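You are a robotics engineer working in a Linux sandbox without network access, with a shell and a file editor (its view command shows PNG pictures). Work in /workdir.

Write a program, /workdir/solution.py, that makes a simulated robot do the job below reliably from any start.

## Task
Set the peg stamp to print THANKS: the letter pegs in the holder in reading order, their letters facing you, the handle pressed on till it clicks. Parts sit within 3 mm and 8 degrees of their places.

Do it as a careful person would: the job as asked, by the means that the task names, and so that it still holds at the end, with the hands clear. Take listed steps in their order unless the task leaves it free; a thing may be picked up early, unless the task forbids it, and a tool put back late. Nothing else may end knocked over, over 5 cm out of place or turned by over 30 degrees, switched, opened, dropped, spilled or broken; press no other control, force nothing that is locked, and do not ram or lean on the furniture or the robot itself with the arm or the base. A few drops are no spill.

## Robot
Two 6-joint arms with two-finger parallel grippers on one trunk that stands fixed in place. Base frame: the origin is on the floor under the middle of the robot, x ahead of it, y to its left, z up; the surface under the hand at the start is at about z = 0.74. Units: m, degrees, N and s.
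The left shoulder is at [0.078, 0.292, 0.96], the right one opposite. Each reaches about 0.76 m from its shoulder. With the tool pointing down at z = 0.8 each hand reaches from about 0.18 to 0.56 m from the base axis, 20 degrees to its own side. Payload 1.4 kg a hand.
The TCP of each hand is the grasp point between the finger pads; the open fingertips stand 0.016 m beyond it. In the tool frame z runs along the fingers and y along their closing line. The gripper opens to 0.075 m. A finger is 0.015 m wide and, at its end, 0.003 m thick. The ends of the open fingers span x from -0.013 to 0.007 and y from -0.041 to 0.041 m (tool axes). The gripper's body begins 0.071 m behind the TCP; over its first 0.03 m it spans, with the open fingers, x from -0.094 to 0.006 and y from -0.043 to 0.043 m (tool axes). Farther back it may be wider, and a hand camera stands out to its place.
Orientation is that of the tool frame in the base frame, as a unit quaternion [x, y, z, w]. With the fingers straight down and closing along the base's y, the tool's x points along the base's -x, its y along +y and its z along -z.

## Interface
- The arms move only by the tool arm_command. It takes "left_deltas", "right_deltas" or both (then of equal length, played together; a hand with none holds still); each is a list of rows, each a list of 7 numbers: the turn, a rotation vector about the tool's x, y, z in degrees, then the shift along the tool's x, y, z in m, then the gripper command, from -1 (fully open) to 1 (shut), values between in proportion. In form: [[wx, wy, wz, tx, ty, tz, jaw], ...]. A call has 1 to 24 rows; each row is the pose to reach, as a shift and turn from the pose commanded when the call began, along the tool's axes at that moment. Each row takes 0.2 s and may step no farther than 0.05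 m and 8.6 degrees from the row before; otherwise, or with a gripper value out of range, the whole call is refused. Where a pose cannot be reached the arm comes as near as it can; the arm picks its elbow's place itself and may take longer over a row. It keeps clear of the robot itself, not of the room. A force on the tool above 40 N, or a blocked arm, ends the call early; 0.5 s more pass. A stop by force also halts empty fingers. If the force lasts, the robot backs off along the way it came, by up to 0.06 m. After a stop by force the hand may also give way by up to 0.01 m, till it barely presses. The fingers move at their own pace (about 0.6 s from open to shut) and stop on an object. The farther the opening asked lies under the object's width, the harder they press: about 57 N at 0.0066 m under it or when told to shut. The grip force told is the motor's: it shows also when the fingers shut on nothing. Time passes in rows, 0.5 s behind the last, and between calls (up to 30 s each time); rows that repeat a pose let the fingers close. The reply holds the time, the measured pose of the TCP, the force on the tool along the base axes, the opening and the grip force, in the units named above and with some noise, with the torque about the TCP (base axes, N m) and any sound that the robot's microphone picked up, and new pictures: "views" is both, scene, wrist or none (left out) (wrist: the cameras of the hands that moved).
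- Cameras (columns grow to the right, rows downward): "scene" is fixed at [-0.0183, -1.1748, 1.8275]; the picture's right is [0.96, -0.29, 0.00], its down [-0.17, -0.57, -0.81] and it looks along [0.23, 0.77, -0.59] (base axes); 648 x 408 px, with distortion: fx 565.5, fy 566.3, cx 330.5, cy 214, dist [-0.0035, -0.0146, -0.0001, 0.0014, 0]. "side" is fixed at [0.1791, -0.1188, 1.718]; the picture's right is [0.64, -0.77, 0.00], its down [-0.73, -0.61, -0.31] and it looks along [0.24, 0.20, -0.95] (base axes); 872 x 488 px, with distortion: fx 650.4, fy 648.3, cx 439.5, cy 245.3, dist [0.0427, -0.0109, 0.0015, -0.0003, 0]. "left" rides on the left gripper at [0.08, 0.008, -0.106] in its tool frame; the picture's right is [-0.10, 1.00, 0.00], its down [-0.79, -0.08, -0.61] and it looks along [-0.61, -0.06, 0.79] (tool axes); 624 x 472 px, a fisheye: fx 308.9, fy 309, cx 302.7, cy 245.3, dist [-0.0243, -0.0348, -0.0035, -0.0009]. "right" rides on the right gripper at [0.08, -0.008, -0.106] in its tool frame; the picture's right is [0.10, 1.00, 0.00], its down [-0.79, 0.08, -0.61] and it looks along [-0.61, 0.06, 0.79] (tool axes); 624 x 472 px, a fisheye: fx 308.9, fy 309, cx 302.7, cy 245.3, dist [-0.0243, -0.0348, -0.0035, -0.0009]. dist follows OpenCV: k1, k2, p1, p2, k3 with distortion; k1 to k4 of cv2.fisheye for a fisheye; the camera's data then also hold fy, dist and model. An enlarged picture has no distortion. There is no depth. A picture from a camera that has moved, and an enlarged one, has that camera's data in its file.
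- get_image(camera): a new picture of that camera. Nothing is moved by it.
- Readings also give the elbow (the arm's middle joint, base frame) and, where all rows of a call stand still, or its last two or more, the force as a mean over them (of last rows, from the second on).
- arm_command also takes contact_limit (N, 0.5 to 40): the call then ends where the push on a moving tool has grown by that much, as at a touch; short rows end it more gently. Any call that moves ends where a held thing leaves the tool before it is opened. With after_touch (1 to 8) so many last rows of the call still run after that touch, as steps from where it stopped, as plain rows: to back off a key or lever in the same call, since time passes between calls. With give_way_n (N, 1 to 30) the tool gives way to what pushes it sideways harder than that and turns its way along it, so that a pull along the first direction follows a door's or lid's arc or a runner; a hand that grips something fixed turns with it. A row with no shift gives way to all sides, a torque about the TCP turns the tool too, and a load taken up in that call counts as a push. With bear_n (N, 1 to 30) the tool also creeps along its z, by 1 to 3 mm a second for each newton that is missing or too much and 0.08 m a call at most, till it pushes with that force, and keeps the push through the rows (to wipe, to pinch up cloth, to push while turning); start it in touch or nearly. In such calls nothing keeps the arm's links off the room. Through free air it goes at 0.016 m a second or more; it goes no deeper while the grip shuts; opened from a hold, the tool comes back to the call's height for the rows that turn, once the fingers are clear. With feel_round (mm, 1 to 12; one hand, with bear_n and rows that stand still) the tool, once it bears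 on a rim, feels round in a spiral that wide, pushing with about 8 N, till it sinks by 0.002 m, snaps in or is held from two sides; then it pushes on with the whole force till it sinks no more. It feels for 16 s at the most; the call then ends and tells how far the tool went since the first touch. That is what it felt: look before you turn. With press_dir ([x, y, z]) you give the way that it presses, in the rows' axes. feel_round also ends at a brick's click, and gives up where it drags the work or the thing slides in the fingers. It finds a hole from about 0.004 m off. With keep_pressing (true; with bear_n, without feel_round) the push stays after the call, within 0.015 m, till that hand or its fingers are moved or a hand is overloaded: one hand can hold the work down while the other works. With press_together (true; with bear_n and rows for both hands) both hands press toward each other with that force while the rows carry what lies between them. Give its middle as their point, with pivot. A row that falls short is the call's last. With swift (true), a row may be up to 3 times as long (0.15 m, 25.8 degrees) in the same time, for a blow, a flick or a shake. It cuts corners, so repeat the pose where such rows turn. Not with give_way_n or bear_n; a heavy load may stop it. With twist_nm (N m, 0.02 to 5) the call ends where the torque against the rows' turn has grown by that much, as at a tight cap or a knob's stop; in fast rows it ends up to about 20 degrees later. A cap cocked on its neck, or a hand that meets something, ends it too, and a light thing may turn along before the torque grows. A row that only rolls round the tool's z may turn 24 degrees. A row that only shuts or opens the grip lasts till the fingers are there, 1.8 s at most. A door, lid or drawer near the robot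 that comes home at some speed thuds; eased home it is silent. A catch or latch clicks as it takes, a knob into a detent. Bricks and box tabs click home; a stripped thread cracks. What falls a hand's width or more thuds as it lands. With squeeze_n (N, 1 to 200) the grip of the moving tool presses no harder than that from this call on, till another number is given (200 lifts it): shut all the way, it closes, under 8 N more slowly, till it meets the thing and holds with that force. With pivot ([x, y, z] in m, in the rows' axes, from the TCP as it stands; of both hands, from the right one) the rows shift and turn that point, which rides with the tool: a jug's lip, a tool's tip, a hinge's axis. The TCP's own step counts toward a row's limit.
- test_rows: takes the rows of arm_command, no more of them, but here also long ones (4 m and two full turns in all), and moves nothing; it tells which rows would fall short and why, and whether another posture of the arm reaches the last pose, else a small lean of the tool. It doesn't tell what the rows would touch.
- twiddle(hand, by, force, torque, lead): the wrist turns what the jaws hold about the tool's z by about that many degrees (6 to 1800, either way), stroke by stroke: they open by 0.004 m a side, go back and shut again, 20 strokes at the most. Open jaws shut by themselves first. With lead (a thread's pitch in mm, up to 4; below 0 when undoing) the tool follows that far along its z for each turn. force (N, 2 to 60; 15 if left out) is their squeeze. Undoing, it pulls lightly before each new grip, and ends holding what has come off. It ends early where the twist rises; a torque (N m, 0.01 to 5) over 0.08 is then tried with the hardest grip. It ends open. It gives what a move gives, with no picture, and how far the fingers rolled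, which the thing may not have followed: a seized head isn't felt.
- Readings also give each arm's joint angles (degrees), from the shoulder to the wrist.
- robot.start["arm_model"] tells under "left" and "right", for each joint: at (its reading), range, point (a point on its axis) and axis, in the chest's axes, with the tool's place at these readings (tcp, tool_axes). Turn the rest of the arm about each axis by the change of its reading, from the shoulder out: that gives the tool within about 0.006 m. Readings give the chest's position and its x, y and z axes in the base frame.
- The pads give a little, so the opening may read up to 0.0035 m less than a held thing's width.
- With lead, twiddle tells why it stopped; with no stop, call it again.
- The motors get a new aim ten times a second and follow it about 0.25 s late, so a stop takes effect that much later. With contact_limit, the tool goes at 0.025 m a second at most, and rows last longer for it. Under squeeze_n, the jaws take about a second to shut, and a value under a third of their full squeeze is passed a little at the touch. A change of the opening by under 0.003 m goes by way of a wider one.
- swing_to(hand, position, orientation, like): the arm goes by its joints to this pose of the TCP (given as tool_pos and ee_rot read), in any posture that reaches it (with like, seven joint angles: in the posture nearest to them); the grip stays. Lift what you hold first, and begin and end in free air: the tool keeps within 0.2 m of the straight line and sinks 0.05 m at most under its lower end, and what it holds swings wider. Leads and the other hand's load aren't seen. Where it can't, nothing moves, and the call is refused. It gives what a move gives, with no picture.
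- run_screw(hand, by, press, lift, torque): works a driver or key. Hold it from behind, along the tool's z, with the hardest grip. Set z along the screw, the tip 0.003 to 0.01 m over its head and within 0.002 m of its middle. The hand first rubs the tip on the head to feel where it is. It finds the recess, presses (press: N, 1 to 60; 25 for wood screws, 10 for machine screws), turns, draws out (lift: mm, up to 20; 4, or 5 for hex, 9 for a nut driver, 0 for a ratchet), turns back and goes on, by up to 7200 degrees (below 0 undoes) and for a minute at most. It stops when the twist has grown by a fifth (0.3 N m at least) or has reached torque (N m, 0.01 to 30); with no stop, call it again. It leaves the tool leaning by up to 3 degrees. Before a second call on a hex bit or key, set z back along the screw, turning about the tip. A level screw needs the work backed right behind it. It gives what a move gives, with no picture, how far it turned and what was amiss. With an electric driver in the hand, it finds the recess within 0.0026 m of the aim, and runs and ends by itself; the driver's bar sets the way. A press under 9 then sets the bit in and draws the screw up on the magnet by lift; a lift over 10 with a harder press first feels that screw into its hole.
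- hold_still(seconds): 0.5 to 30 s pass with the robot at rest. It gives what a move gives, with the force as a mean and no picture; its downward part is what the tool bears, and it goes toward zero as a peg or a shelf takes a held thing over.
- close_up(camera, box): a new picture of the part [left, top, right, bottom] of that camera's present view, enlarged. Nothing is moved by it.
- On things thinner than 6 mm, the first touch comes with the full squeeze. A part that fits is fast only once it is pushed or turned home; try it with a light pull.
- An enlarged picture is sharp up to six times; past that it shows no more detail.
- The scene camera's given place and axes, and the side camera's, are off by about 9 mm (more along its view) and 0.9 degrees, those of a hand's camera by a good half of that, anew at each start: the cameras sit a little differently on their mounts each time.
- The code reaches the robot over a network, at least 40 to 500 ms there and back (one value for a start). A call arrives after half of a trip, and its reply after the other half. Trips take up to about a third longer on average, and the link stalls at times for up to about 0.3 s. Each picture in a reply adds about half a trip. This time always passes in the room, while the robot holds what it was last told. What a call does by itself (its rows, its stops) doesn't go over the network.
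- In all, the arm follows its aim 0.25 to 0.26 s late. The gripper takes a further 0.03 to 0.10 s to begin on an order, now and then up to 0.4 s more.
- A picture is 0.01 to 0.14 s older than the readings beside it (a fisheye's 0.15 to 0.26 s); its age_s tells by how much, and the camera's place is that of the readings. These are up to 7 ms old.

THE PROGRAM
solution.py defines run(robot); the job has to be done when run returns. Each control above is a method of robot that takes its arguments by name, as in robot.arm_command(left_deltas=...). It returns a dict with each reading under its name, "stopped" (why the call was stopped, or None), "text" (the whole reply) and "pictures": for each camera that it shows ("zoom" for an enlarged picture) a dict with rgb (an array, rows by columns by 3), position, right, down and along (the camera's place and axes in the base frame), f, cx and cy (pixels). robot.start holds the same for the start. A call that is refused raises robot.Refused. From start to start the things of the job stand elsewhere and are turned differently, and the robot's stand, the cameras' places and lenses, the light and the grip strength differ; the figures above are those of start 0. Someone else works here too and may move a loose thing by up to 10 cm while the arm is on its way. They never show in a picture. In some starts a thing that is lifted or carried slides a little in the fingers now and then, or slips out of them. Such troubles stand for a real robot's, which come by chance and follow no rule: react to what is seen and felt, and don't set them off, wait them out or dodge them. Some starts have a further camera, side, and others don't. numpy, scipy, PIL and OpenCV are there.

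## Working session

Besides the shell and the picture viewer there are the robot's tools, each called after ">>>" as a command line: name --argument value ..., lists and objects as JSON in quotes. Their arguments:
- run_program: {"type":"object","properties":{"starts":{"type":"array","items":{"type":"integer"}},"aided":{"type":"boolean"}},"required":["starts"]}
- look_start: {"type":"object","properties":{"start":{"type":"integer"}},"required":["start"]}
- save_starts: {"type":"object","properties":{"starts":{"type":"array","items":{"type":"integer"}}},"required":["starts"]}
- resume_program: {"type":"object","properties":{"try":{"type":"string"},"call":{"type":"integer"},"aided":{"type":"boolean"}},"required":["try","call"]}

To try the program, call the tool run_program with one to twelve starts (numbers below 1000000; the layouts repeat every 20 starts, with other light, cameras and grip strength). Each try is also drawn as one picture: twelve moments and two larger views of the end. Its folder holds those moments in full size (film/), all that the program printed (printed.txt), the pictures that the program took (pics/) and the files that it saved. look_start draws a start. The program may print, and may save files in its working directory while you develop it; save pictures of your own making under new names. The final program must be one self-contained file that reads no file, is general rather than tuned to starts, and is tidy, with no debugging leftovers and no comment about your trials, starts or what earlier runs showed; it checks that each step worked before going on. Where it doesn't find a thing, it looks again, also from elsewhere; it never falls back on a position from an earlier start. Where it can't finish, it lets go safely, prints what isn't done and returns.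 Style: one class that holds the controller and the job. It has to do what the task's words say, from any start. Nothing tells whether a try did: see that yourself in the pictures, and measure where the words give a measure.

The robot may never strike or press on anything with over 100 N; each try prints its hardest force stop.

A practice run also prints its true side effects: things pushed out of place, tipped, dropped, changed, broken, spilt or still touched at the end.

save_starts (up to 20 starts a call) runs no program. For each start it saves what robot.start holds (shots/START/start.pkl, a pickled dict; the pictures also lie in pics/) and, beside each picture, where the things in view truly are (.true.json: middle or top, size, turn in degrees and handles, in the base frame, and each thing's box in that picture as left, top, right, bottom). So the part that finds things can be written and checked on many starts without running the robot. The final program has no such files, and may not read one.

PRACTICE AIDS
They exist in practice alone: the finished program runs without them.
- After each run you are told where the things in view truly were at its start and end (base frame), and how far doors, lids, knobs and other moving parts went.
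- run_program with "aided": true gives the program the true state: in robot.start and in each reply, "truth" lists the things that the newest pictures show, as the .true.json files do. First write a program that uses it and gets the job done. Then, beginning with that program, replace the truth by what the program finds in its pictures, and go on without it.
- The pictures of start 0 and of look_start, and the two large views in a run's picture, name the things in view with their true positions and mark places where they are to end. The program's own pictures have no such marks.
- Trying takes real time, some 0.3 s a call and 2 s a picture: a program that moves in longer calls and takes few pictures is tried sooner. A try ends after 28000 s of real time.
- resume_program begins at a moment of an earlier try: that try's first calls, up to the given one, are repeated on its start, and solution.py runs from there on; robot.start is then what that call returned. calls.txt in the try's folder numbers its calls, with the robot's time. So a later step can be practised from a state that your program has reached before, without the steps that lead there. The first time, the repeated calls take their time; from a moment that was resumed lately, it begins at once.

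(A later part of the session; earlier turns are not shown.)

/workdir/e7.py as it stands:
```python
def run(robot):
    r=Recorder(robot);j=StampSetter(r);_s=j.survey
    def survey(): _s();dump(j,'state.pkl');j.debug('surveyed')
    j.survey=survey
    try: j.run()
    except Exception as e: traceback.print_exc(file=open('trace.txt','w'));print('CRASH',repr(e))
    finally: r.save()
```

```bash
cd /workdir; ls; wc -l p/*.py dev.py e7.py; cat p/a_geometry.py p/b_shapes.py
```

```text
bundle.py
cache.py
cam.py
col.py
dev.py
e1.py
e10.py
e2.py
e3.py
e4.py
e5.py
e6.py
e7.py
e8.py
e9.py
ed.py
kin.py
lay.py
lg.py
models.py
mont.py
p
pc.py
pics
pnp0.py
rp.py
runs
shots
sm.py
solution.py
src
start0
t1.py
t10.py
t11.py
t12.py
t13.py
t14.py
t15.py
t16.py
t17.py
t18.py
t19.py
t2.py
t20.py
t21.py
t22.py
t23.py
t24.py
t25.py
t26.py
t27.py
t28.py
t29.py
t3.py
t30.py
t31.py
t32.py
t33.py
t34.py
t35.py
t36.py
t37.py
t38.py
t39.py
t4.py
t40.py
t5.py
t6.py
t7.py
t8.py
t9.py
v
  171 p/a_geometry.py
  213 p/b_shapes.py
  293 p/c_vision.py
  409 p/d_robot.py
  102 p/e_find.py
   84 p/f_plan.py
  291 p/g_handle.py
   89 p/h_job.py
   28 dev.py
    7 e7.py
 1687 total
"""Sets the peg stamp to THANKS and presses its handle on.

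Both wrist cameras first look at the holder from several sides, which gives the arms' joint and camera errors
and shows where everything lies. Each part is then measured by fitting its outline to enlarged pictures, moved
in as few grasps as reach and room allow, steered into its place by sight, and checked there.
"""
import contextlib
import functools
import itertools
from types import SimpleNamespace

import cv2
import numpy as np
from scipy import ndimage
from scipy.optimize import least_squares
from scipy.spatial import ConvexHull
from scipy.spatial.transform import Rotation
from scipy.special import expit

MM = 1e-3
DEG = np.pi / 180
TABLE = 0.74
UP = np.array([0.0, 0.0, 1.0])
WORD = "THANKS"


# ---------------------------------------------------------------- poses (4 x 4 matrices, also stacked)

def norm(v):
    return np.linalg.norm(v, axis=-1)


def unit(v):
    return v / (norm(v)[..., None] + 1e-12)


def shift(x, y=None, z=None):
    v = np.asarray(x, float) if y is None else np.stack(np.broadcast_arrays(x, y, z), -1)
    pose = np.tile(np.eye(4), v.shape[:-1] + (1, 1))
    pose[..., :3, 3] = v
    return pose


def turn(axis, angle):
    angle = np.asarray(angle, float)
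    i, j = (axis + 1) % 3, (axis + 2) % 3
    pose = np.tile(np.eye(4), angle.shape + (1, 1))
    pose[..., i, i] = pose[..., j, j] = np.cos(angle)
    pose[..., j, i], pose[..., i, j] = np.sin(angle), -np.sin(angle)
    return pose


def screw(x):
    """The pose with rotation vector x[:3] and shift x[3:]."""
    x = np.asarray(x, float)
    pose = shift(x[..., 3:])
    pose[..., :3, :3] = Rotation.from_rotvec(x[..., :3].reshape(-1, 3)).as_matrix().reshape(x.shape[:-1] + (3, 3))
    return pose


def unscrew(pose):
    turns = Rotation.from_matrix(pose[..., :3, :3].reshape(-1, 3, 3)).as_rotvec()
    return np.concatenate([turns.reshape(pose.shape[:-2] + (3,)), pose[..., :3, 3]], -1)


def inverse(pose):
    back = np.zeros_like(pose)
    back[..., :3, :3] = np.swapaxes(pose[..., :3, :3], -1, -2)
    back[..., :3, 3:] = -back[..., :3, :3] @ pose[..., :3, 3:]
    back[..., 3, 3] = 1
    return back


def place(pose, points):
    """Points (n x 3) given in the frame of a pose, in the frame around it."""
    return points @ np.swapaxes(pose[..., :3, :3], -1, -2) + pose[..., None, :3, 3]


def apart(a, b):
    """Distance and angle between two poses."""
    step = unscrew(inverse(a) @ b)
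    return norm(step[..., 3:]), norm(step[..., :3])


def between(a, b, count=40):
    """The straight way from one pose to another."""
    return a @ screw(np.linspace(0, 1, count)[:, None] * unscrew(inverse(a) @ b))


def grid(*axes):
    return np.array(list(itertools.product(*axes)), float)


def spread(degrees, millimetres):
    """Covariance of a screw from the standard deviations of its turn and shift."""
    return np.diag(np.r_[np.ones(3) * degrees * DEG, np.ones(3) * millimetres * MM] ** 2)


def spread_along(pose, direction, millimetres):
    """Covariance of a pose's screw for a shift along a direction of the frame around it."""
    step = np.r_[0, 0, 0, millimetres * MM * unit(direction) @ pose[:3, :3]]
    return np.outer(step, step)


# ---------------------------------------------------------------- the arms

SIDES = {"left": 1.0, "right": -1.0}
JOINT_LOW = np.array([-148, -88, 24, -88, 2, -118]) * DEG
JOINT_HIGH = np.array([173, 118, 175, 88, 178, 118]) * DEG
JOINT_LAG = np.array([0.14, 0.4, 0.25, 0.18, 0.24, 0.22]) * DEG
JOINT_PLAY = np.array([0.1, 0.04, 0.04, 0.04, 0.04, 0.04]) * DEG
LINK_MASSES = [(1, 1.4, [0, 0, 0.13]), (2, 1.0, [0.12, 0, 0.05]), (3, 0.45, [0, 0, -0.05]),
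               (4, 0.35, [0, 0, 0]), (5, 0.6, [0, 0, -0.08])]
DOWN = np.diag([-1.0, 1.0, -1.0, 1.0])
WRIST_TO_TOOL = shift(-0.044, 0, -0.1663) @ DOWN
WIDEST = 75 * MM
STIFFNESS = 0.45 / MM

# An arm's errors: six joint offsets, six sags per N m, and the screw of its camera's mount.
ERROR_MEAN = np.r_[np.zeros(6), np.array([0, 0.07, -0.13, 0.55, 0.45, 0]) * DEG, np.zeros(6)]
ERROR_SPREAD = np.r_[np.array([1.5, 1.5, 1.5, 3, 3, 3, 0.01, 0.1, 0.1, 0.3, 0.3, 0.01, 0.5, 0.5, 0.5]) * DEG,
                     np.array([5, 5, 10]) * MM]


def links(side, q):
    """The frames of the six links, and that of the tool."""
    base = shift(0.06, 0.3 * side, 0.96) @ turn(2, -side * q[..., 0])
    upper = base @ shift(0.02, 0, 0) @ turn(1, q[..., 1])
    fore = upper @ shift(0, 0, 0.264) @ turn(1, q[..., 2] - np.pi / 2)
    knuckle = fore @ shift(0.245, 0, 0.06) @ turn(1, q[..., 3] - np.pi / 2)
    wrist = knuckle @ shift(0, 0, -0.074) @ turn(0, side * (q[..., 4] - np.pi / 2))
    hand = wrist @ turn(2, side * q[..., 5])
    return base, upper, fore, knuckle, wrist, hand, hand @ WRIST_TO_TOOL


def solve(side, tool):
    """Joint angles for a pose of the tool; out of reach, the elbow comes out stretched and beyond its limit."""
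    hand = tool @ inverse(WRIST_TO_TOOL)
    wrist = hand[..., :3, 3] - [0.06, 0.3 * side, 0.96]
    yaw = np.arctan2(wrist[..., 1], wrist[..., 0])
    axes = turn(2, -yaw) @ hand
    pitch = np.arctan2(axes[..., 0, 2], axes[..., 2, 2])
    lean = -np.arcsin(np.clip(axes[..., 1, 2], -1, 1))
    roll = np.arctan2(axes[..., 1, 0], axes[..., 1, 1])
    out = np.hypot(wrist[..., 0], wrist[..., 1]) - 0.02 + 0.074 * np.sin(pitch)
    high = wrist[..., 2] + 0.074 * np.cos(pitch)
    upper, fore = 0.264, np.hypot(0.245, 0.06)
    cosine = (out ** 2 + high ** 2 - upper ** 2 - fore ** 2) / (2 * upper * fore)
    bend = np.arccos(np.clip(cosine, -1, 1))
    shoulder = np.arctan2(out, high) - np.arctan2(fore * np.sin(bend), upper + fore * np.cos(bend))
    elbow = bend + np.arctan2(0.06, 0.245)
    q = [-side * yaw, shoulder, elbow, pitch - shoulder - elbow + np.pi, side * lean + np.pi / 2, side * roll]
    return np.stack(q, -1)


def joint_errors(side, q, errors):
    """What the joints truly stand beyond their readings: offsets and the sag under the links' weight."""
    frames = links(side, q)
    torques = []
    for joint, (axis, sign) in enumerate(zip((2, 1, 1, 1, 0, 2), (-side, 1, 1, 1, side, side))):
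        moment = sum(mass * (frames[link][..., :3, :] @ np.r_[middle, 1] - frames[joint][..., :3, 3])
                     for link, mass, middle in LINK_MASSES if link >= joint)
        torques.append(sign * (np.cross(moment, -9.81 * UP) * frames[joint][..., :3, axis]).sum(-1))
    return errors[:6] + errors[6:12] * np.stack(torques, -1)


def pointing(yaw, pitch, roll):
    """The tool pointing down, leaned ahead by pitch towards yaw and rolled about itself (degrees)."""
    return turn(2, yaw * DEG) @ turn(1, -pitch * DEG) @ turn(2, roll * DEG) @ DOWN


# ---------------------------------------------------------------- shapes (given in mm, kept in m)

def barrel(profile):
    """Corners of a turned body from (height, radius) pairs."""
    return np.array([[radius * np.cos(a), radius * np.sin(a), z]
                     for z, radius in profile for a in np.arange(16) * np.pi / 8])


def stack_planes(pieces):
    """The planes of convex pieces as one array, short lists filled up with their last plane."""
    most = max(map(len, pieces))
    return np.array([np.r_[planes, np.repeat(planes[-1:], most - len(planes), 0)] for planes in pieces])


def edge_samples(a, b, normal, other, rounding, step):
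    """Rows of point, tangent, the normals of both faces, edge radius and weight."""
    count = max(1, round(norm(b - a) / step))
    return [np.r_[(a + (b - a) * (k + 0.5) / count) * MM, unit(b - a), normal, other, rounding * MM,
                  norm(b - a) / count / step] for k in range(count)]


def make_shape(colour, pieces, step, marks=(), spots=(), covers="", blur=0.12):
    """A body of convex pieces (corners, edge radius), with printed lines (a, b, normal) and coloured spots.

    covers names the colours of things that may hide some of it before they are known; blur is how far
    shadows may shift its edges.
    """
    planes, edges = [], []
    for corners, rounding in pieces:
        hull = ConvexHull(corners)
        faces = hull.equations
        planes.append(faces[np.unique(faces.round(5), axis=0, return_index=True)[1]] * [1, 1, 1, MM])
        for face, k in itertools.product(range(len(faces)), range(3)):
            beside = hull.neighbors[face, k]
            if beside > face and faces[face, :3] @ faces[beside, :3] < 0.99999:
                a, b = corners[np.delete(hull.simplices[face], k)]
                edges += edge_samples(a, b, faces[face, :3], faces[beside, :3], rounding, step)
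    planes, edges = stack_planes(planes), np.array(edges)
    for near, far in ((6, 9), (9, 6)):
        probes = edges[:, :3] + 0.1 * MM * (edges[:, near:near + 3] - 0.3 * edges[:, far:far + 3])
        edges = edges[~((planes[..., :3] @ probes.T + planes[..., 3:]).max(1) < 0).any(0)]
    for a, b, normal in marks:
        edges = np.r_[edges, edge_samples(np.array(a), np.array(b), normal, normal, 0, step)]
    corners = np.concatenate([corners for corners, _ in pieces]) * MM
    boxes = np.array([[c.min(0), c.max(0)] for c, _ in pieces]) * MM
    return SimpleNamespace(colour=colour, planes=planes, edges=edges, corners=corners, boxes=boxes, covers=covers,
                           spots=[(name, points * MM) for name, points in spots], blur=blur * MM)


def holder_shape():
    """The holder in its cradle: origin on the table, the row of sockets along y, the label facing -x."""
    pieces = [(grid([-13.35, 13.35], [-79, 79], [7.6, 28]), 1.2), (grid([-18.95, 18.95], [-84.55, 84.55], [0.15, 3.75]), 0.5)]
    for end in (-1, 1):
        pieces.append((grid([-18.95, 18.95], [end * 79.8, end * 84.55], [0.15, 16.2]), 0.5))
        pieces.append((grid([-11.95, 11.95], [end * 83, end * 106.5], [0.15, 3.8]), 0.5))
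        pieces += [(grid([side * 14.1, side * 18.95], [end * 45, end * 84.55], [0.15, 16.2]), 0.5) for side in (-1, 1)]
    label = [(-13.5, -25.1, 17.5), (-13.5, 25.1, 17.5), (-13.5, 25.1, 26.1), (-13.5, -25.1, 26.1)]
    return make_shape("holder", pieces, 2.5, [(label[k - 1], label[k], (-1, 0, 0)) for k in range(4)],
                      covers="wood knob")


def board_shape(length, width, height):
    """A rack or the handle's rest: origin on the table, long along y."""
    return make_shape("brown", [(grid([-width / 2, width / 2], [-length / 2, length / 2], [0, height]), 0.8)], 5,
                      spots=[("brown", grid([-width / 3, width / 3], np.linspace(-0.45, 0.45, 6) * length, [height]))])


def grasps_at(point, pad, width, play, spins, leans, cost=0.0, frame=np.eye(4)):
    """Grasps that put a spot of the pads on a point, spun about the frame's z and leaned about the closing line."""
    return [SimpleNamespace(pose=shift(np.array(point) * MM) @ frame @ pointing(spin, lean, 0) @ shift(np.array(pad) * -MM),
                            width=width * MM, opening=(width + play) * MM, cost=cost + min(abs(lean) / 60, 1) ** 2,
                            spare=False) for spin in spins for lean in leans]


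def spare_grasps(shape, grasps):
    """Those grasps whose open fingers clear the shape, marked as only good for getting it out of a tight place."""
    spares, body = [], keep_out(np.eye(4), *shape.boxes)
    for grasp in grasps:
        balls = hand_balls(grasp.opening)
        if clearance(place(grasp.pose, balls[:, :3]), balls[:, 3], [body]) > 2 * MM:
            spares.append(SimpleNamespace(**{**vars(grasp), "spare": True}))
    return spares


def peg_shape(letter):
    """A peg: origin in the middle of its coloured body, the dark foot below, the side letter facing -x."""
    shape = make_shape(letter, [(grid([-8, 8], [-8, 8], [-18, 18]), 0.7)], 1.5,
                       spots=[(letter, grid([-5, 5], [-5, 5], [-15, -7.5, 0, 7.5, 15]))], blur=0.18)
    shape.skin = np.r_[grid([-8, 0, 8], [-8, 0, 8], [-18, -6, 6, 18]), grid([-5.5, 5.5], [-5.5, 5.5], [-24])] * MM
    shape.boxes[0, 0, 2] = -24 * MM
    shape.rests = [UP, UP, UP, *np.eye(3), *-np.eye(3)]
    shape.sign = SimpleNamespace(colour=letter, size=18 * MM, heights=(12 * MM, 30 * MM), at=np.zeros(3),
                                 halo=barrel([(-14, 15), (0, 15), (14, 15)])[::2] * MM)
    shape.seats = shift(0, (50 - 20 * WORD.index(letter)) * MM, 30 * MM)[None]
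    shape.hover, shape.mouth, shape.entered, shape.release = np.array([52, 21, 11.5, 10]) * MM
    shape.grasps = []
    for spins, cost in (((-90, 90), 0), ((0, 180), 0.5)):
        shape.grasps += grasps_at([0, 0, 14], [0, 0, 10], 16, 12, spins, range(-30, 31, 10), cost)
        shape.grasps += grasps_at([0, 0, 9], [1, 0, 13], 16, 12, spins, (-54, -48, -42, -36, 40, 48, 56, 64, 90), cost)
    spares, spins = [], range(0, 360, 90)
    for z, (play, cost) in itertools.product((-10, 0, 11), ((12, 1), (6, 2))):
        spares += grasps_at([0, 0, z], [0, 0, 13], 16, play, spins, range(-180, 180, 15), cost)
    for spin in spins:
        spares += grasps_at([0, 0, 12], [0, 0, 13], 16, 16, (spin - 20, spin + 20), range(-60, 61, 6), 3)
        spares += grasps_at([0, 0, -3], [0, 0, 14], 42, 10, [0], range(-180, 180, 15), 3, turn(2, spin * DEG) @ turn(0, np.pi / 2))
    shape.spares = spare_grasps(shape, spares)
    return shape


def handle_shape():
    """The handle: origin between the soles of its legs, the bar along y, the knob up, the pins down."""
    pieces = [(grid([-10.8, 10.8], [-79, 79], [21, 30.5]), 1.1),
              (barrel([(30, 9.5), (50.3, 8.7)]), 0),
              (barrel([(50.3, 8.7), (61.3, 15), (70.8, 14.5), (73.2, 12), (74.5, 8)]), 0)]
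    pieces += [(grid([-11, 11], [end * 62.2, end * 78.2], [0, 22]), 0.8) for end in (-1, 1)]
    wood = np.r_[grid([-8, 8], np.linspace(-75, 75, 7), [27]), grid([-8, 8], [-70, 70], [3, 13])]
    knob = np.r_[grid([-8, 8], [-8, 8], [66]), grid([0], [0], [42, 52, 72])]
    shape = make_shape("wood knob", pieces, 2.5, spots=[("wood", wood), ("knob", knob)], blur=0.35)
    shape.skin = np.r_[grid([-11, 11], np.linspace(-79, 79, 15), [22, 31.1]), grid([-11, 11], [-78, -62, 62, 78], [0, 11]),
                       grid([0], [-70, 70], [-11]), barrel([(62.7, 14.8), (73, 13)])[::2]] * MM
    shape.boxes = np.r_[shape.boxes, [[[-2.5 * MM, y - 2.5 * MM, -11 * MM], [2.5 * MM, y + 2.5 * MM, 0]] for y in (-0.07, 0.07)]]
    shape.rests = [unit(np.array([side, 0, 0.06])) for side in (-1, 1)]
    shape.sign = SimpleNamespace(colour="knob", size=28 * MM, heights=(18 * MM, 45 * MM, 85 * MM), at=64 * MM * UP,
                                 halo=barrel([(64, 24)]) * MM)
    shape.seats = shift(0, 0, 28 * MM) @ turn(2, np.array([0, np.pi]))
    shape.hover, shape.mouth, shape.entered, shape.release = np.array([45, 15, 6, 0]) * MM
    shape.grasps = grasps_at([0, 0, 66.5], [-1, 0, 7], 29.4, 16, (-20, 0, 20, 160, 180, 200), range(-135, 136, 15))
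    shape.grasps += grasps_at([0, 0, 66.5], [-1, 0, 7], 29.4, 16, (-120, -90, -60, 60, 90, 120), range(-30, 31, 15))
    leans = range(-180, 180, 15)
    spares = grasps_at([0, 0, 66], [0, 0, 11], 29.4, 12, range(0, 360, 15), range(-135, 136, 15), 2)
    for end in (-1, 1):
        spares += grasps_at([0, end * 70.2, 9], [0, 0, 11], 16, 12, (0, 180), leans, 1.5)
        for y in (end * 28, end * 42):
            spares += grasps_at([0, y, 25.7], [0, 0, 11], 10, 14, (-90, 90), leans, 1, turn(1, np.pi / 2))
            spares += grasps_at([0, y, 25.7], [0, 0, 11], 21.6, 12, (-90, 90), leans, 1)
    shape.spares = spare_grasps(shape, spares)
    return shape


# Cuts through a finger, in the tool's frame: z, front x, back x, inner y, outer y at the front and the back.
FINGER = np.array([[16, 6.7, -3, 0, 2.55, 1], [13.5, 7, -7.35, 0, 3, 2.2], [-12, 7, -25.9, 0, 7.55, 6],
                   [-35, 7, -51.7, 2.6, 17.2, 14], [-58, 7, -92, 2.6, 28, 22]])


def gripper_shape(opening):
    """The fingers and the plate behind them, as the hand's camera sees them."""
    cuts = [np.array([[front, inner, z], [front, outer, z], [back, inner, z], [back, thin, z]])
            for z, front, back, inner, outer, thin in FINGER]
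    pieces = [((np.r_[a, b] + [0, opening / 2 / MM, 0]) * [1, side, 1], 0)
              for a, b in zip(cuts, cuts[1:]) for side in (-1, 1)]
    shape = make_shape("black", pieces + [(grid([-96, 8], [-68, 68], [-95, -55]), 0)], 2)
    shape.edges = shape.edges[shape.edges[:, 2] > -34.5 * MM]
    return shape


@functools.cache
def hand_balls(opening):
    """Balls (x, y, z, radius) that fill the fingers, the gripper's body and its camera."""
    balls = []
    for z in (14.5, 10, 5, -1, -8, -16, -25, -35, -46):
        _, front, back, inner, outer, _ = [np.interp(-z, -FINGER[:, 0], column) for column in FINGER.T]
        radius = (outer - inner) / 2
        for x in np.linspace(back + radius, front - radius, 2 + int((front - back) / (5 + 2 * radius))):
            balls += [[x, side * (opening / 2 / MM + inner + radius), z, radius] for side in (-1, 1)]
    half = max(46, 30 + opening / 2 / MM) - 12
    balls += [[x, y, z, 16] for x, y, z in grid(np.linspace(-84, -4, 5), np.linspace(-half, half, 5), [-68])]
    balls += [[x, y, -86, 14] for x, y in grid([-84, -44, -4], [-half, 0, half])]
    balls += [[-44, 0, -120, 34], [10, 0, -125, 12], [35, 0, -125, 12], [60, 0, -125, 14]]
    balls += [[87, side * 9, -116, 20] for side in (-1, 1)]
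    return np.array(balls) * MM


def keep_out(pose, *boxes):
    """A thing that is only kept clear of, from the lowest and highest corners of its boxes."""
    return SimpleNamespace(pose=pose, shape=SimpleNamespace(boxes=np.array(boxes, float)))


def clearance(points, radii, things, far=0.03):
    """The least gap, up to far, between balls (points: ... x n x 3) and the boxes of the things."""
    flat = points.reshape(-1, 3)
    radii = np.broadcast_to(radii, points.shape[:-1]).ravel()
    gaps = np.full(len(flat), float(far))
    for thing in things:
        boxes = thing.shape.boxes
        bounds = place(thing.pose, grid(*np.c_[boxes[:, 0].min(0), boxes[:, 1].max(0)]))
        near = np.arange(len(flat))
        for axis in (2, 1, 0):
            reach = np.ptp(bounds[:, axis]) / 2 + far + radii[near]
            near = near[np.abs(flat[near, axis] - bounds[:, axis].mean()) < reach]
        local = place(inverse(thing.pose), flat[near])
        for low, high in boxes:
            beyond = np.maximum(low - local, local - high)
            gap = norm(np.maximum(beyond, 0)) + np.minimum(beyond.max(-1), 0) - radii[near]
            gaps[near] = np.minimum(gaps[near], gap)
    return gaps.reshape(points.shape[:-1]).min(-1)


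# Balls on the wrist and the forearm: link, x, y, z, radius.
ARM_BALLS = [(4, 0, 0, 0, 0.04), (4, 0.05, 0, 0, 0.036), (4, -0.05, 0, 0, 0.036), (3, 0, 0, 0, 0.045),
             (2, 0.18, 0, 0.06, 0.04), (2, 0.11, 0, 0.06, 0.04)]
UPPER_ARM = keep_out(np.eye(4), [[-0.036, -0.036, -0.09], [0.036, 0.036, 0.24]])
HOLDER = holder_shape()
BOARDS = [board_shape(160, 56, 20), board_shape(176, 44, 18)]
PARTS = {**{letter: peg_shape(letter) for letter in WORD}, "handle": handle_shape()}


def resting(shape, pose):
    """The pose laid flat on the table if it is nearly so, else None."""
    up = max((pose[:3, :3] @ rest for rest in shape.rests), key=lambda v: v[2])
    flat = pose.copy()
    flat[:3, :3] = Rotation.from_rotvec(np.cross(up, UP)).as_matrix() @ pose[:3, :3]
    sink = place(flat, shape.skin)[:, 2].min() - TABLE
    return shift(0, 0, -sink) @ flat if up[2] > np.cos(5 * DEG) and -9 * MM < sink < 4.5 * MM else None
```

```bash
cd /workdir; cat p/c_vision.py
```

```text
# ---------------------------------------------------------------- pictures

# Hue, its tolerance, least and most saturation, least and most brightness: logarithms against the table's white.
COLOURS = {
    "T": (28, 15, 0.24, 0.72, -1.6, 1), "H": (-80, 10, 0.33, 3, -1.8, 1), "A": (-137, 22, 0.28, 3, -1.8, 1),
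    "N": (130, 22, 0.25, 3, -1.8, 1), "K": (-46, 12, 0.4, 3, -1.1, 1), "S": (66, 16, 0.29, 3, -1.4, 1),
    "knob": (18, 16, 0.6, 3, -3, 0), "wood": (-54, 13, 0.2, 0.65, -1.2, 1), "brown": (-35, 17, 0.22, 0.9, -2.2, -0.4),
    "holder": (65, 55, 0.05, 0.42, -3, -0.45), "black": (0, 999, -1, 0.3, -4, -0.85),
    "rubber": (12, 14, 0.6, 3, -4, -0.7), "table": (0, 999, -1, 0.12, -0.45, 1),
}
FISHEYE_EDGE = 1.03
EXACT = spread(0.01, 0.01)


def project(lens, points):
    """Pixels of points given in the camera's frame."""
    x, y, z = np.moveaxis(points, -1, 0)
    if lens.dist is None:
        scale = 1 / np.maximum(z, 1e-3)
    else:
        radius = np.hypot(x, y) + 1e-12
        angle = np.minimum(np.arctan2(radius, z), 1.3)
        scale = angle * np.polyval(np.r_[lens.dist[::-1], 1], angle ** 2) / radius
    return np.stack([lens.cx + lens.f * scale * x, lens.cy + lens.fy * scale * y], -1)


def sample(image, uv):
    """The image's values at these pixels."""
    flat = uv.reshape(-1, 2).astype(np.float32)
    padded = np.resize(flat, (len(flat) // 1024 + 1, 1024, 2))
    values = cv2.remap(image, padded, None, cv2.INTER_LINEAR, borderMode=cv2.BORDER_REPLICATE)
    return values.reshape((-1,) + image.shape[2:])[:len(flat)].reshape(uv.shape[:-1] + image.shape[2:])


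def framed(lens, points, uv):
    """Whether points (camera frame) at these pixels lie within the picture."""
    inside = (np.abs(uv - lens.size / 2) < lens.size / 2 - 4).all(-1)
    return inside & (points[..., 2] > np.cos(FISHEYE_EDGE) * norm(points))


def likeness(rgb, names):
    """From 0 to 1, how well colours (as shares of the table's white) fit one of the named ones."""
    logs = np.log(rgb)
    red, blue = logs[..., 0] - logs[..., 1], logs[..., 2] - logs[..., 1]
    hue, saturation = np.degrees(np.arctan2(blue, red)), np.hypot(red, blue)
    light = logs[..., 1] + np.maximum(np.maximum(red, blue), 0)
    best = 0
    for name in names.split():
        middle, tolerance, pale, rich, dark, bright = COLOURS[name]
        fits = expit((tolerance - np.abs((hue - middle + 180) % 360 - 180)) / 2.5)
        fits *= expit((saturation - pale) / 0.025) * expit((rich - saturation) / 0.03)
        best = np.maximum(best, fits * expit((light - dark) / 0.08) * expit((bright - light) / 0.08))
    return best


def table_white(rgb):
    """The colour of the lit table, from colours most of which are the table's; its tint from those not clipped."""
    light = rgb.mean(1)
    plain = rgb[(light > np.percentile(light, 35)) & (rgb.max(1) <= max(250, np.percentile(rgb.max(1), 42)))]
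    return np.median(plain / plain.mean(1, keepdims=True), 0) * np.percentile(light, 80)


def blocked(planes, eye, points, far=1.0, grow=0.0):
    """Whether the way from the eye to each point, drawn out to far times its length, meets a convex piece."""
    height = (planes[..., :3] @ eye + planes[..., 3] - grow)[..., None]
    slope = planes[..., :3] @ (points - eye).T
    entering = slope < 0
    reached = -height / np.where(entering, np.minimum(slope, -1e-12), np.maximum(slope, 1e-12))
    return (np.where(entering, reached, 0).max(1) < np.where(entering, far, np.minimum(reached, far)).min(1)).any(0)


def hidden(view, points, things):
    """Whether the gripper or one of the things stands between the camera and points in the base frame."""
    covered = np.zeros(len(points), bool)
    for thing in [*view.screens, *things]:
        local = place(inverse(thing.pose), np.r_[view.pose[None, :3, 3], points])
        bounds = thing.shape.corners
        middle, radius = bounds.mean(0), norm(np.ptp(bounds, axis=0))
        near = norm(np.cross(unit(local[1:] - local[0]), middle - local[0])) < radius
        covered[near] |= blocked(thing.shape.planes, local[0], local[1:][near], grow=1.5 * MM)
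    return covered


def clear_mask(view):
    """Where, in a fisheye picture at a quarter of its size, the gripper does not cover the room."""
    angles = grid(np.arange(-1.1, 1.1, 0.008), np.arange(-0.85, 0.85, 0.008))
    rays = np.c_[unit(angles) * np.sin(norm(angles))[:, None], np.cos(norm(angles))]
    uv = project(view, rays)
    free = framed(view, rays, uv) & ~hidden(view, place(view.pose, rays), [])
    mask = np.zeros(view.size[::-1] // 4, np.uint8)
    mask[tuple((uv[free, ::-1] // 4).astype(int).T)] = 1
    return cv2.erode(mask, np.ones((3, 3))).astype(np.float32)


def colours_at(view, points):
    """The colours at points of the base frame in a fisheye picture, and whether it shows them."""
    uv = project(view, place(inverse(view.pose), points))
    return sample(view.image, uv), sample(view.clear, uv / 4 - 0.4)


def vote(views, colour, points, unseen=0.0):
    """How well points have a colour in all the pictures that show them."""
    total, count = 0.3 * unseen, 0.3
    for view in views:
        rgb, shown = colours_at(view, points)
        total, count = total + shown * likeness(rgb, colour), count + shown
    return total / count


def presence(views, shape, poses, unseen=0.0):
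    """How well the pictures show the shape's colours where they would be at these poses."""
    return np.mean([vote(views, colour, place(poses, spots), unseen).mean(-1) for colour, spots in shape.spots], 0)


def best_views(views, points, count):
    """The fisheye views that show these points most fully and nearest."""
    merit = [colours_at(view, points)[1].mean() ** 2 / norm(view.pose[:3, 3] - points.mean(0)) for view in views]
    return [views[k] for k in np.argsort(merit)[::-1][:count] if merit[k] > 0]


def agreement(views, points):
    """How alike the fine pattern at these points (... x n x 3) looks in the different pictures."""
    total = squares = count = 0
    for view in views:
        grey = np.log(view.image.mean(-1))
        pattern = np.clip(cv2.GaussianBlur(grey, (0, 0), 2) - cv2.GaussianBlur(grey, (0, 0), 7), -0.15, 0.15)
        uv = project(view, place(inverse(view.pose), points))
        shown = sample(cv2.erode(view.clear, np.ones((5, 5))), uv / 4 - 0.4) > 0.5
        values = sample(pattern, uv) * shown
        total, squares, count = total + values, squares + values ** 2, count + shown
    return (total ** 2 - squares).sum(-1) / ((squares * np.maximum(count - 1, 0)).sum(-1) + 2)


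def patches(views, colour, height, width, length, yaws, count):
    """The poses of the best rectangles of a colour at a height above the table."""
    cell = 4 * MM
    xs, ys = np.arange(0.12, 0.82, cell), np.arange(-0.56, 0.56, cell)
    points = np.stack(np.meshgrid(xs, ys, [TABLE + height], indexing="ij"), -1)[:, :, 0]
    votes = vote(views, colour, points).astype(np.float32)
    half = int(np.hypot(width, length) / 2 / cell) + 5
    offsets = np.stack(np.mgrid[-half:half + 1, -half:half + 1], -1) * cell
    scores = []
    for yaw in yaws:
        beyond = (np.abs(offsets @ turn(2, yaw)[:2, :2]) - [width / 2, length / 2]).max(-1)
        inner, rim = beyond < 0, np.abs(beyond - 12 * MM) < 6 * MM
        scores.append(cv2.filter2D(votes, -1, inner / inner.sum() - rim / rim.sum(), borderType=cv2.BORDER_CONSTANT))
    best, poses = np.max(scores, 0), []
    for _ in range(count):
        i, j = np.unravel_index(best.argmax(), best.shape)
        if best[i, j] > 0.08:
            poses.append(shift(points[i, j]) @ turn(2, yaws[np.array(scores)[:, i, j].argmax()]))
            best[(np.abs(place(inverse(poses[-1]), points)[..., :2]) < [width, length * 0.6 + 0.01]).all(-1)] = 0
    return poses


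def outline(shape, pose, view, things):
    """The shape's edges that a view shows: point, tangent, outward direction, whether on the rim, weight."""
    eye = (inverse(pose) @ view.pose)[:3, 3]
    edges = shape.edges
    sight = unit(eye - edges[:, :3])
    facing = (edges[:, 6:9] * sight).sum(1), (edges[:, 9:12] * sight).sum(1)
    bend = (edges[:, 6:9] * edges[:, 9:12]).sum(1)
    rim = facing[0] * facing[1] < 0
    keep = rim | (np.minimum(*facing) > 0.15) & ((bend < 0.5) | (bend > 0.99999))
    edges, sight, bend, rim = edges[keep], sight[keep], bend[keep, None], rim[keep]
    middle = edges[:, 6:9] + edges[:, 9:12]
    outward = unit(np.cross(edges[:, 3:6], sight))
    outward *= np.where((outward * middle).sum(1) < 0, -1, 1)[:, None]
    points = edges[:, :3] + edges[:, 12:13] * (np.where(rim[:, None], outward, unit(middle)) - middle / (1 + bend))
    local = place(inverse(view.pose) @ pose, points)
    keep = framed(view, local, project(view, local)) & ~hidden(view, place(pose, points), things)
    keep &= ~blocked(shape.planes, eye, edges[:, :3] + 0.1 * MM * unit(middle))
    rim &= ~blocked(shape.planes, eye, edges[:, :3] + MM * outward, far=9.0)
    return points[keep], edges[keep, 3:6], outward[keep], rim[keep], edges[keep, 13]


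def hunt(shape, pose, views, things, doubt, random):
    """A pose, drawn from around the given one, whose rim best borders the shape's colour."""
    for scale, depth in ((1.2, 5 * MM), (0.7, 3.5 * MM), (0.4, 2.5 * MM), (0.2, 1.5 * MM)):
        steps = scale * random.multivariate_normal(np.zeros(6), doubt, 400)
        poses, contrast = pose @ screw(steps), np.zeros(len(steps))
        for view in views:
            points, _, outward, rim, _ = outline(shape, pose, view, things)
            some = np.flatnonzero(rim)[::rim.sum() * len(views) // 120 + 1]
            for side in (-1, 1):
                uv = project(view, place(inverse(view.pose) @ poses, points[some] + side * depth * outward[some]))
                contrast -= side * likeness(sample(view.image, uv), shape.colour).sum(1)
        pose = pose @ screw(steps[np.argsort(-contrast)[:5]].mean(0))
    return pose


def match(shape, pose, view, things, reach):
    """For each edge point shown, the way in pixels to the picture's edge and its slopes by the shape's screw."""
    points, tangents, outward, rim, weights = outline(shape, pose, view, things)
    if reach > 1.6 * MM:
        points, tangents, outward, weights, rim = (a[rim] for a in (points, tangents, outward, weights, rim))
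    local = inverse(view.pose) @ pose
    uv = project(view, place(local, points))
    motion = np.stack([project(view, place(local, points + 1e-6 * axis)) - uv for axis in np.eye(3)], 1) / 1e-6
    along = unit((tangents[:, None] @ motion)[:, 0])
    across = along[:, ::-1] * [1, -1]
    across *= np.where(((outward[:, None] @ motion)[:, 0] * across).sum(1) < 0, -1, 1)[:, None]
    scale = view.f / norm(local[:3, 3])
    span = max(2.0, reach * scale)
    steps = np.arange(-int(span) - 5, int(span) + 6.0)
    lines = uv[:, None] + steps[:, None] * across[:, None]
    rgb = np.mean([sample(view.image, lines + k * along[:, None]) for k in (-1.2, 0, 1.2)], 0)
    like = likeness(rgb, shape.colour)
    change, rise = (norm(tone[:, 3:-1] - tone[:, 1:-3]) for tone in (np.sqrt(rgb), rgb ** 2.2))
    before, here, after = change[:, :-2], change[:, 1:-1], change[:, 2:]
    fall = np.clip(like[:, :-6] + like[:, 1:-5] - like[:, 5:-1] - like[:, 6:], 0, 2) / 2
    trust = np.where(rim[:, None], fall + (0.03 if reach > 1.6 * MM else 0.2), 0.5)
    quality = np.minimum(here / 0.12, 1 + here) * (here >= before) * (here > after) * trust
    best = np.arange(len(uv)), np.argmax(quality * np.exp(-0.5 * (steps[3:-3] / (0.6 * span)) ** 2), 1)
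    # Lenses blur light, not grey values: the edge lies where the light itself changes fastest.
    steepest = np.argmax(rise[:, 1:-1] * (np.abs(np.arange(here.shape[1]) - best[1][:, None]) <= 2), 1)
    before, here, after = (rise[best[0], steepest + k] for k in range(3))
    peak = (before - after) / np.minimum(before - 2 * here + after, -1e-9)
    slopes = (motion @ across[..., None])[..., 0]
    weights = weights * (1 - likeness(rgb[:, len(steps) // 2 - 2], shape.covers))
    return SimpleNamespace(way=steps[3:-3][steepest] + np.clip(peak / 2, -0.5, 0.5), span=span, rim=rim,
                           slopes=np.c_[np.cross(points, slopes), slopes], quality=np.minimum(quality[best], 1),
                           weights=weights, noise=max(0.5, shape.blur * scale), coloured=fall[best])


def fit(shape, pose, views, things, doubt, expected=None, slack=spread(0.25, 0.7), reaches=(5, 3, 1.5, 1, 0.7)):
    """The pose at which the shape's edges lie on those in the views.

    doubt is the covariance of the expected pose, slack that of each view's own error. The result tells the
    covariance that is left, the share of the rim that was found (score) and how much of the rim shows (seen).
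    """
    expected = pose if expected is None else expected
    count = len(views)
    prior = np.kron(np.eye(count + 1), np.linalg.inv(slack))
    prior[:6, :6] = np.linalg.inv(doubt)
    own = np.zeros((count, 6))
    for reach in reaches:
        matches = [match(shape, pose @ screw(x), view, things, reach * MM) for x, view in zip(own, views)]
        slopes = np.concatenate([np.kron(np.r_[1, pick], m.slopes) for pick, m in zip(np.eye(count), matches)])
        way, span, noise, quality, weights, rim, coloured = (
            np.concatenate([np.broadcast_to(getattr(m, name), m.way.shape) for m in matches])
            for name in ("way", "span", "noise", "quality", "weights", "rim", "coloured"))
        offset, step = np.r_[unscrew(inverse(expected) @ pose), own.ravel()], np.zeros(len(prior))
        for k in range(6):
            misses = (way - slopes @ step) / np.maximum(noise, 0.5 * span * 0.6 ** k)
            trust = 0.25 * quality * weights / (1 + misses ** 2) ** 2 / np.maximum(noise, 0.2 * span) ** 2
            information = slopes.T @ (slopes * trust[:, None]) + prior
            step = np.linalg.solve(information, slopes.T @ (trust * way) - prior @ offset)
        pose, own = pose @ screw(step[:6]), own + step[6:].reshape(-1, 6)
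    found = (np.abs(way - slopes @ step) < 2 * noise) & (quality > 0.15)
    seen = weights @ rim
    return SimpleNamespace(pose=pose, doubt=np.linalg.inv(information)[:6, :6], seen=seen,
                           score=weights @ (found & rim) / (seen + 3), coloured=weights @ (coloured * rim) / (seen + 3))


# The letters' strokes in mm, right and up from their middle.
STROKES = {
    "T": [[(-4, 4.5), (4, 4.5)], [(0, 4.5), (0, -4.6)]],
    "H": [[(-3.6, -4.6), (-3.6, 4.6)], [(3.6, -4.6), (3.6, 4.6)], [(-3.6, 0), (3.6, 0)]],
    "A": [[(-4.1, -4.6), (0, 4.8), (4.1, -4.6)], [(-2.7, -1.9), (2.7, -1.9)]],
    "N": [[(-3.6, -4.6), (-3.6, 4.6), (3.6, -4.6), (3.6, 4.6)]],
    "K": [[(-3.6, -4.6), (-3.6, 4.6)], [(3.4, 4.6), (-3.4, -1.2)], [(-1, 0.4), (4, -4.6)]],
    "S": [[(3.5, 3), (2.4, 4.3), (0, 4.6), (-2.7, 4.1), (-3.4, 2.5), (-2.5, 1), (2.6, -0.8), (3.7, -2.5), (2.8, -4.1),
           (0, -4.6), (-2.8, -4.2), (-3.9, -2.6)]],
}
PEG_TURNS = np.array([turn(2, k * np.pi / 2) @ turn(0, flip) for flip in (0, np.pi) for k in range(4)])


def letter_evidence(letter, pose, views, things):
    """For each of the eight ways to turn a peg into itself, how well the views show its two letters there."""
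    drawing = np.zeros((131, 131), np.float32)
    for stroke in STROKES[letter]:
        cv2.polylines(drawing, [np.int32(65 + 10 * np.array(stroke))], False, 1.0, 21)
    ink = cv2.GaussianBlur(drawing, (0, 0), 5)[::5, ::5].ravel()
    up, right = grid(*[np.linspace(-6.5, 6.5, 27)] * 2).T
    faces = [(np.c_[up + 0.2, -right, np.full(len(up), 18)], UP),
             (np.c_[np.full(len(up), -8), -right, up + 9.3], -np.eye(3)[0])]
    evidence = np.zeros(len(PEG_TURNS))
    for (k, turned), (points, normal), view in itertools.product(enumerate(pose @ PEG_TURNS), faces, views):
        facing = turned[:3, :3] @ normal @ unit(view.pose[:3, 3] - pose[:3, 3])
        if facing > 0.2:
            points = place(turned, points * MM)
            local = place(inverse(view.pose), points)
            uv = project(view, local)
            shown = framed(view, local, uv) & ~hidden(view, points, things)
            if shown.mean() > 0.5:
                rgb = sample(view.image, uv[shown])
                seen = np.clip(norm(np.log(rgb / np.median(rgb, 0))) / 0.7, 0, 1)
                alike = ink[shown] @ (2 * seen - ink[shown]) / (ink @ ink)
                evidence[k] += min(1, 2.5 * facing) * max(alike - 8 * normal[2] * likeness(rgb, "rubber").mean(), -1)
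    return evidence
```

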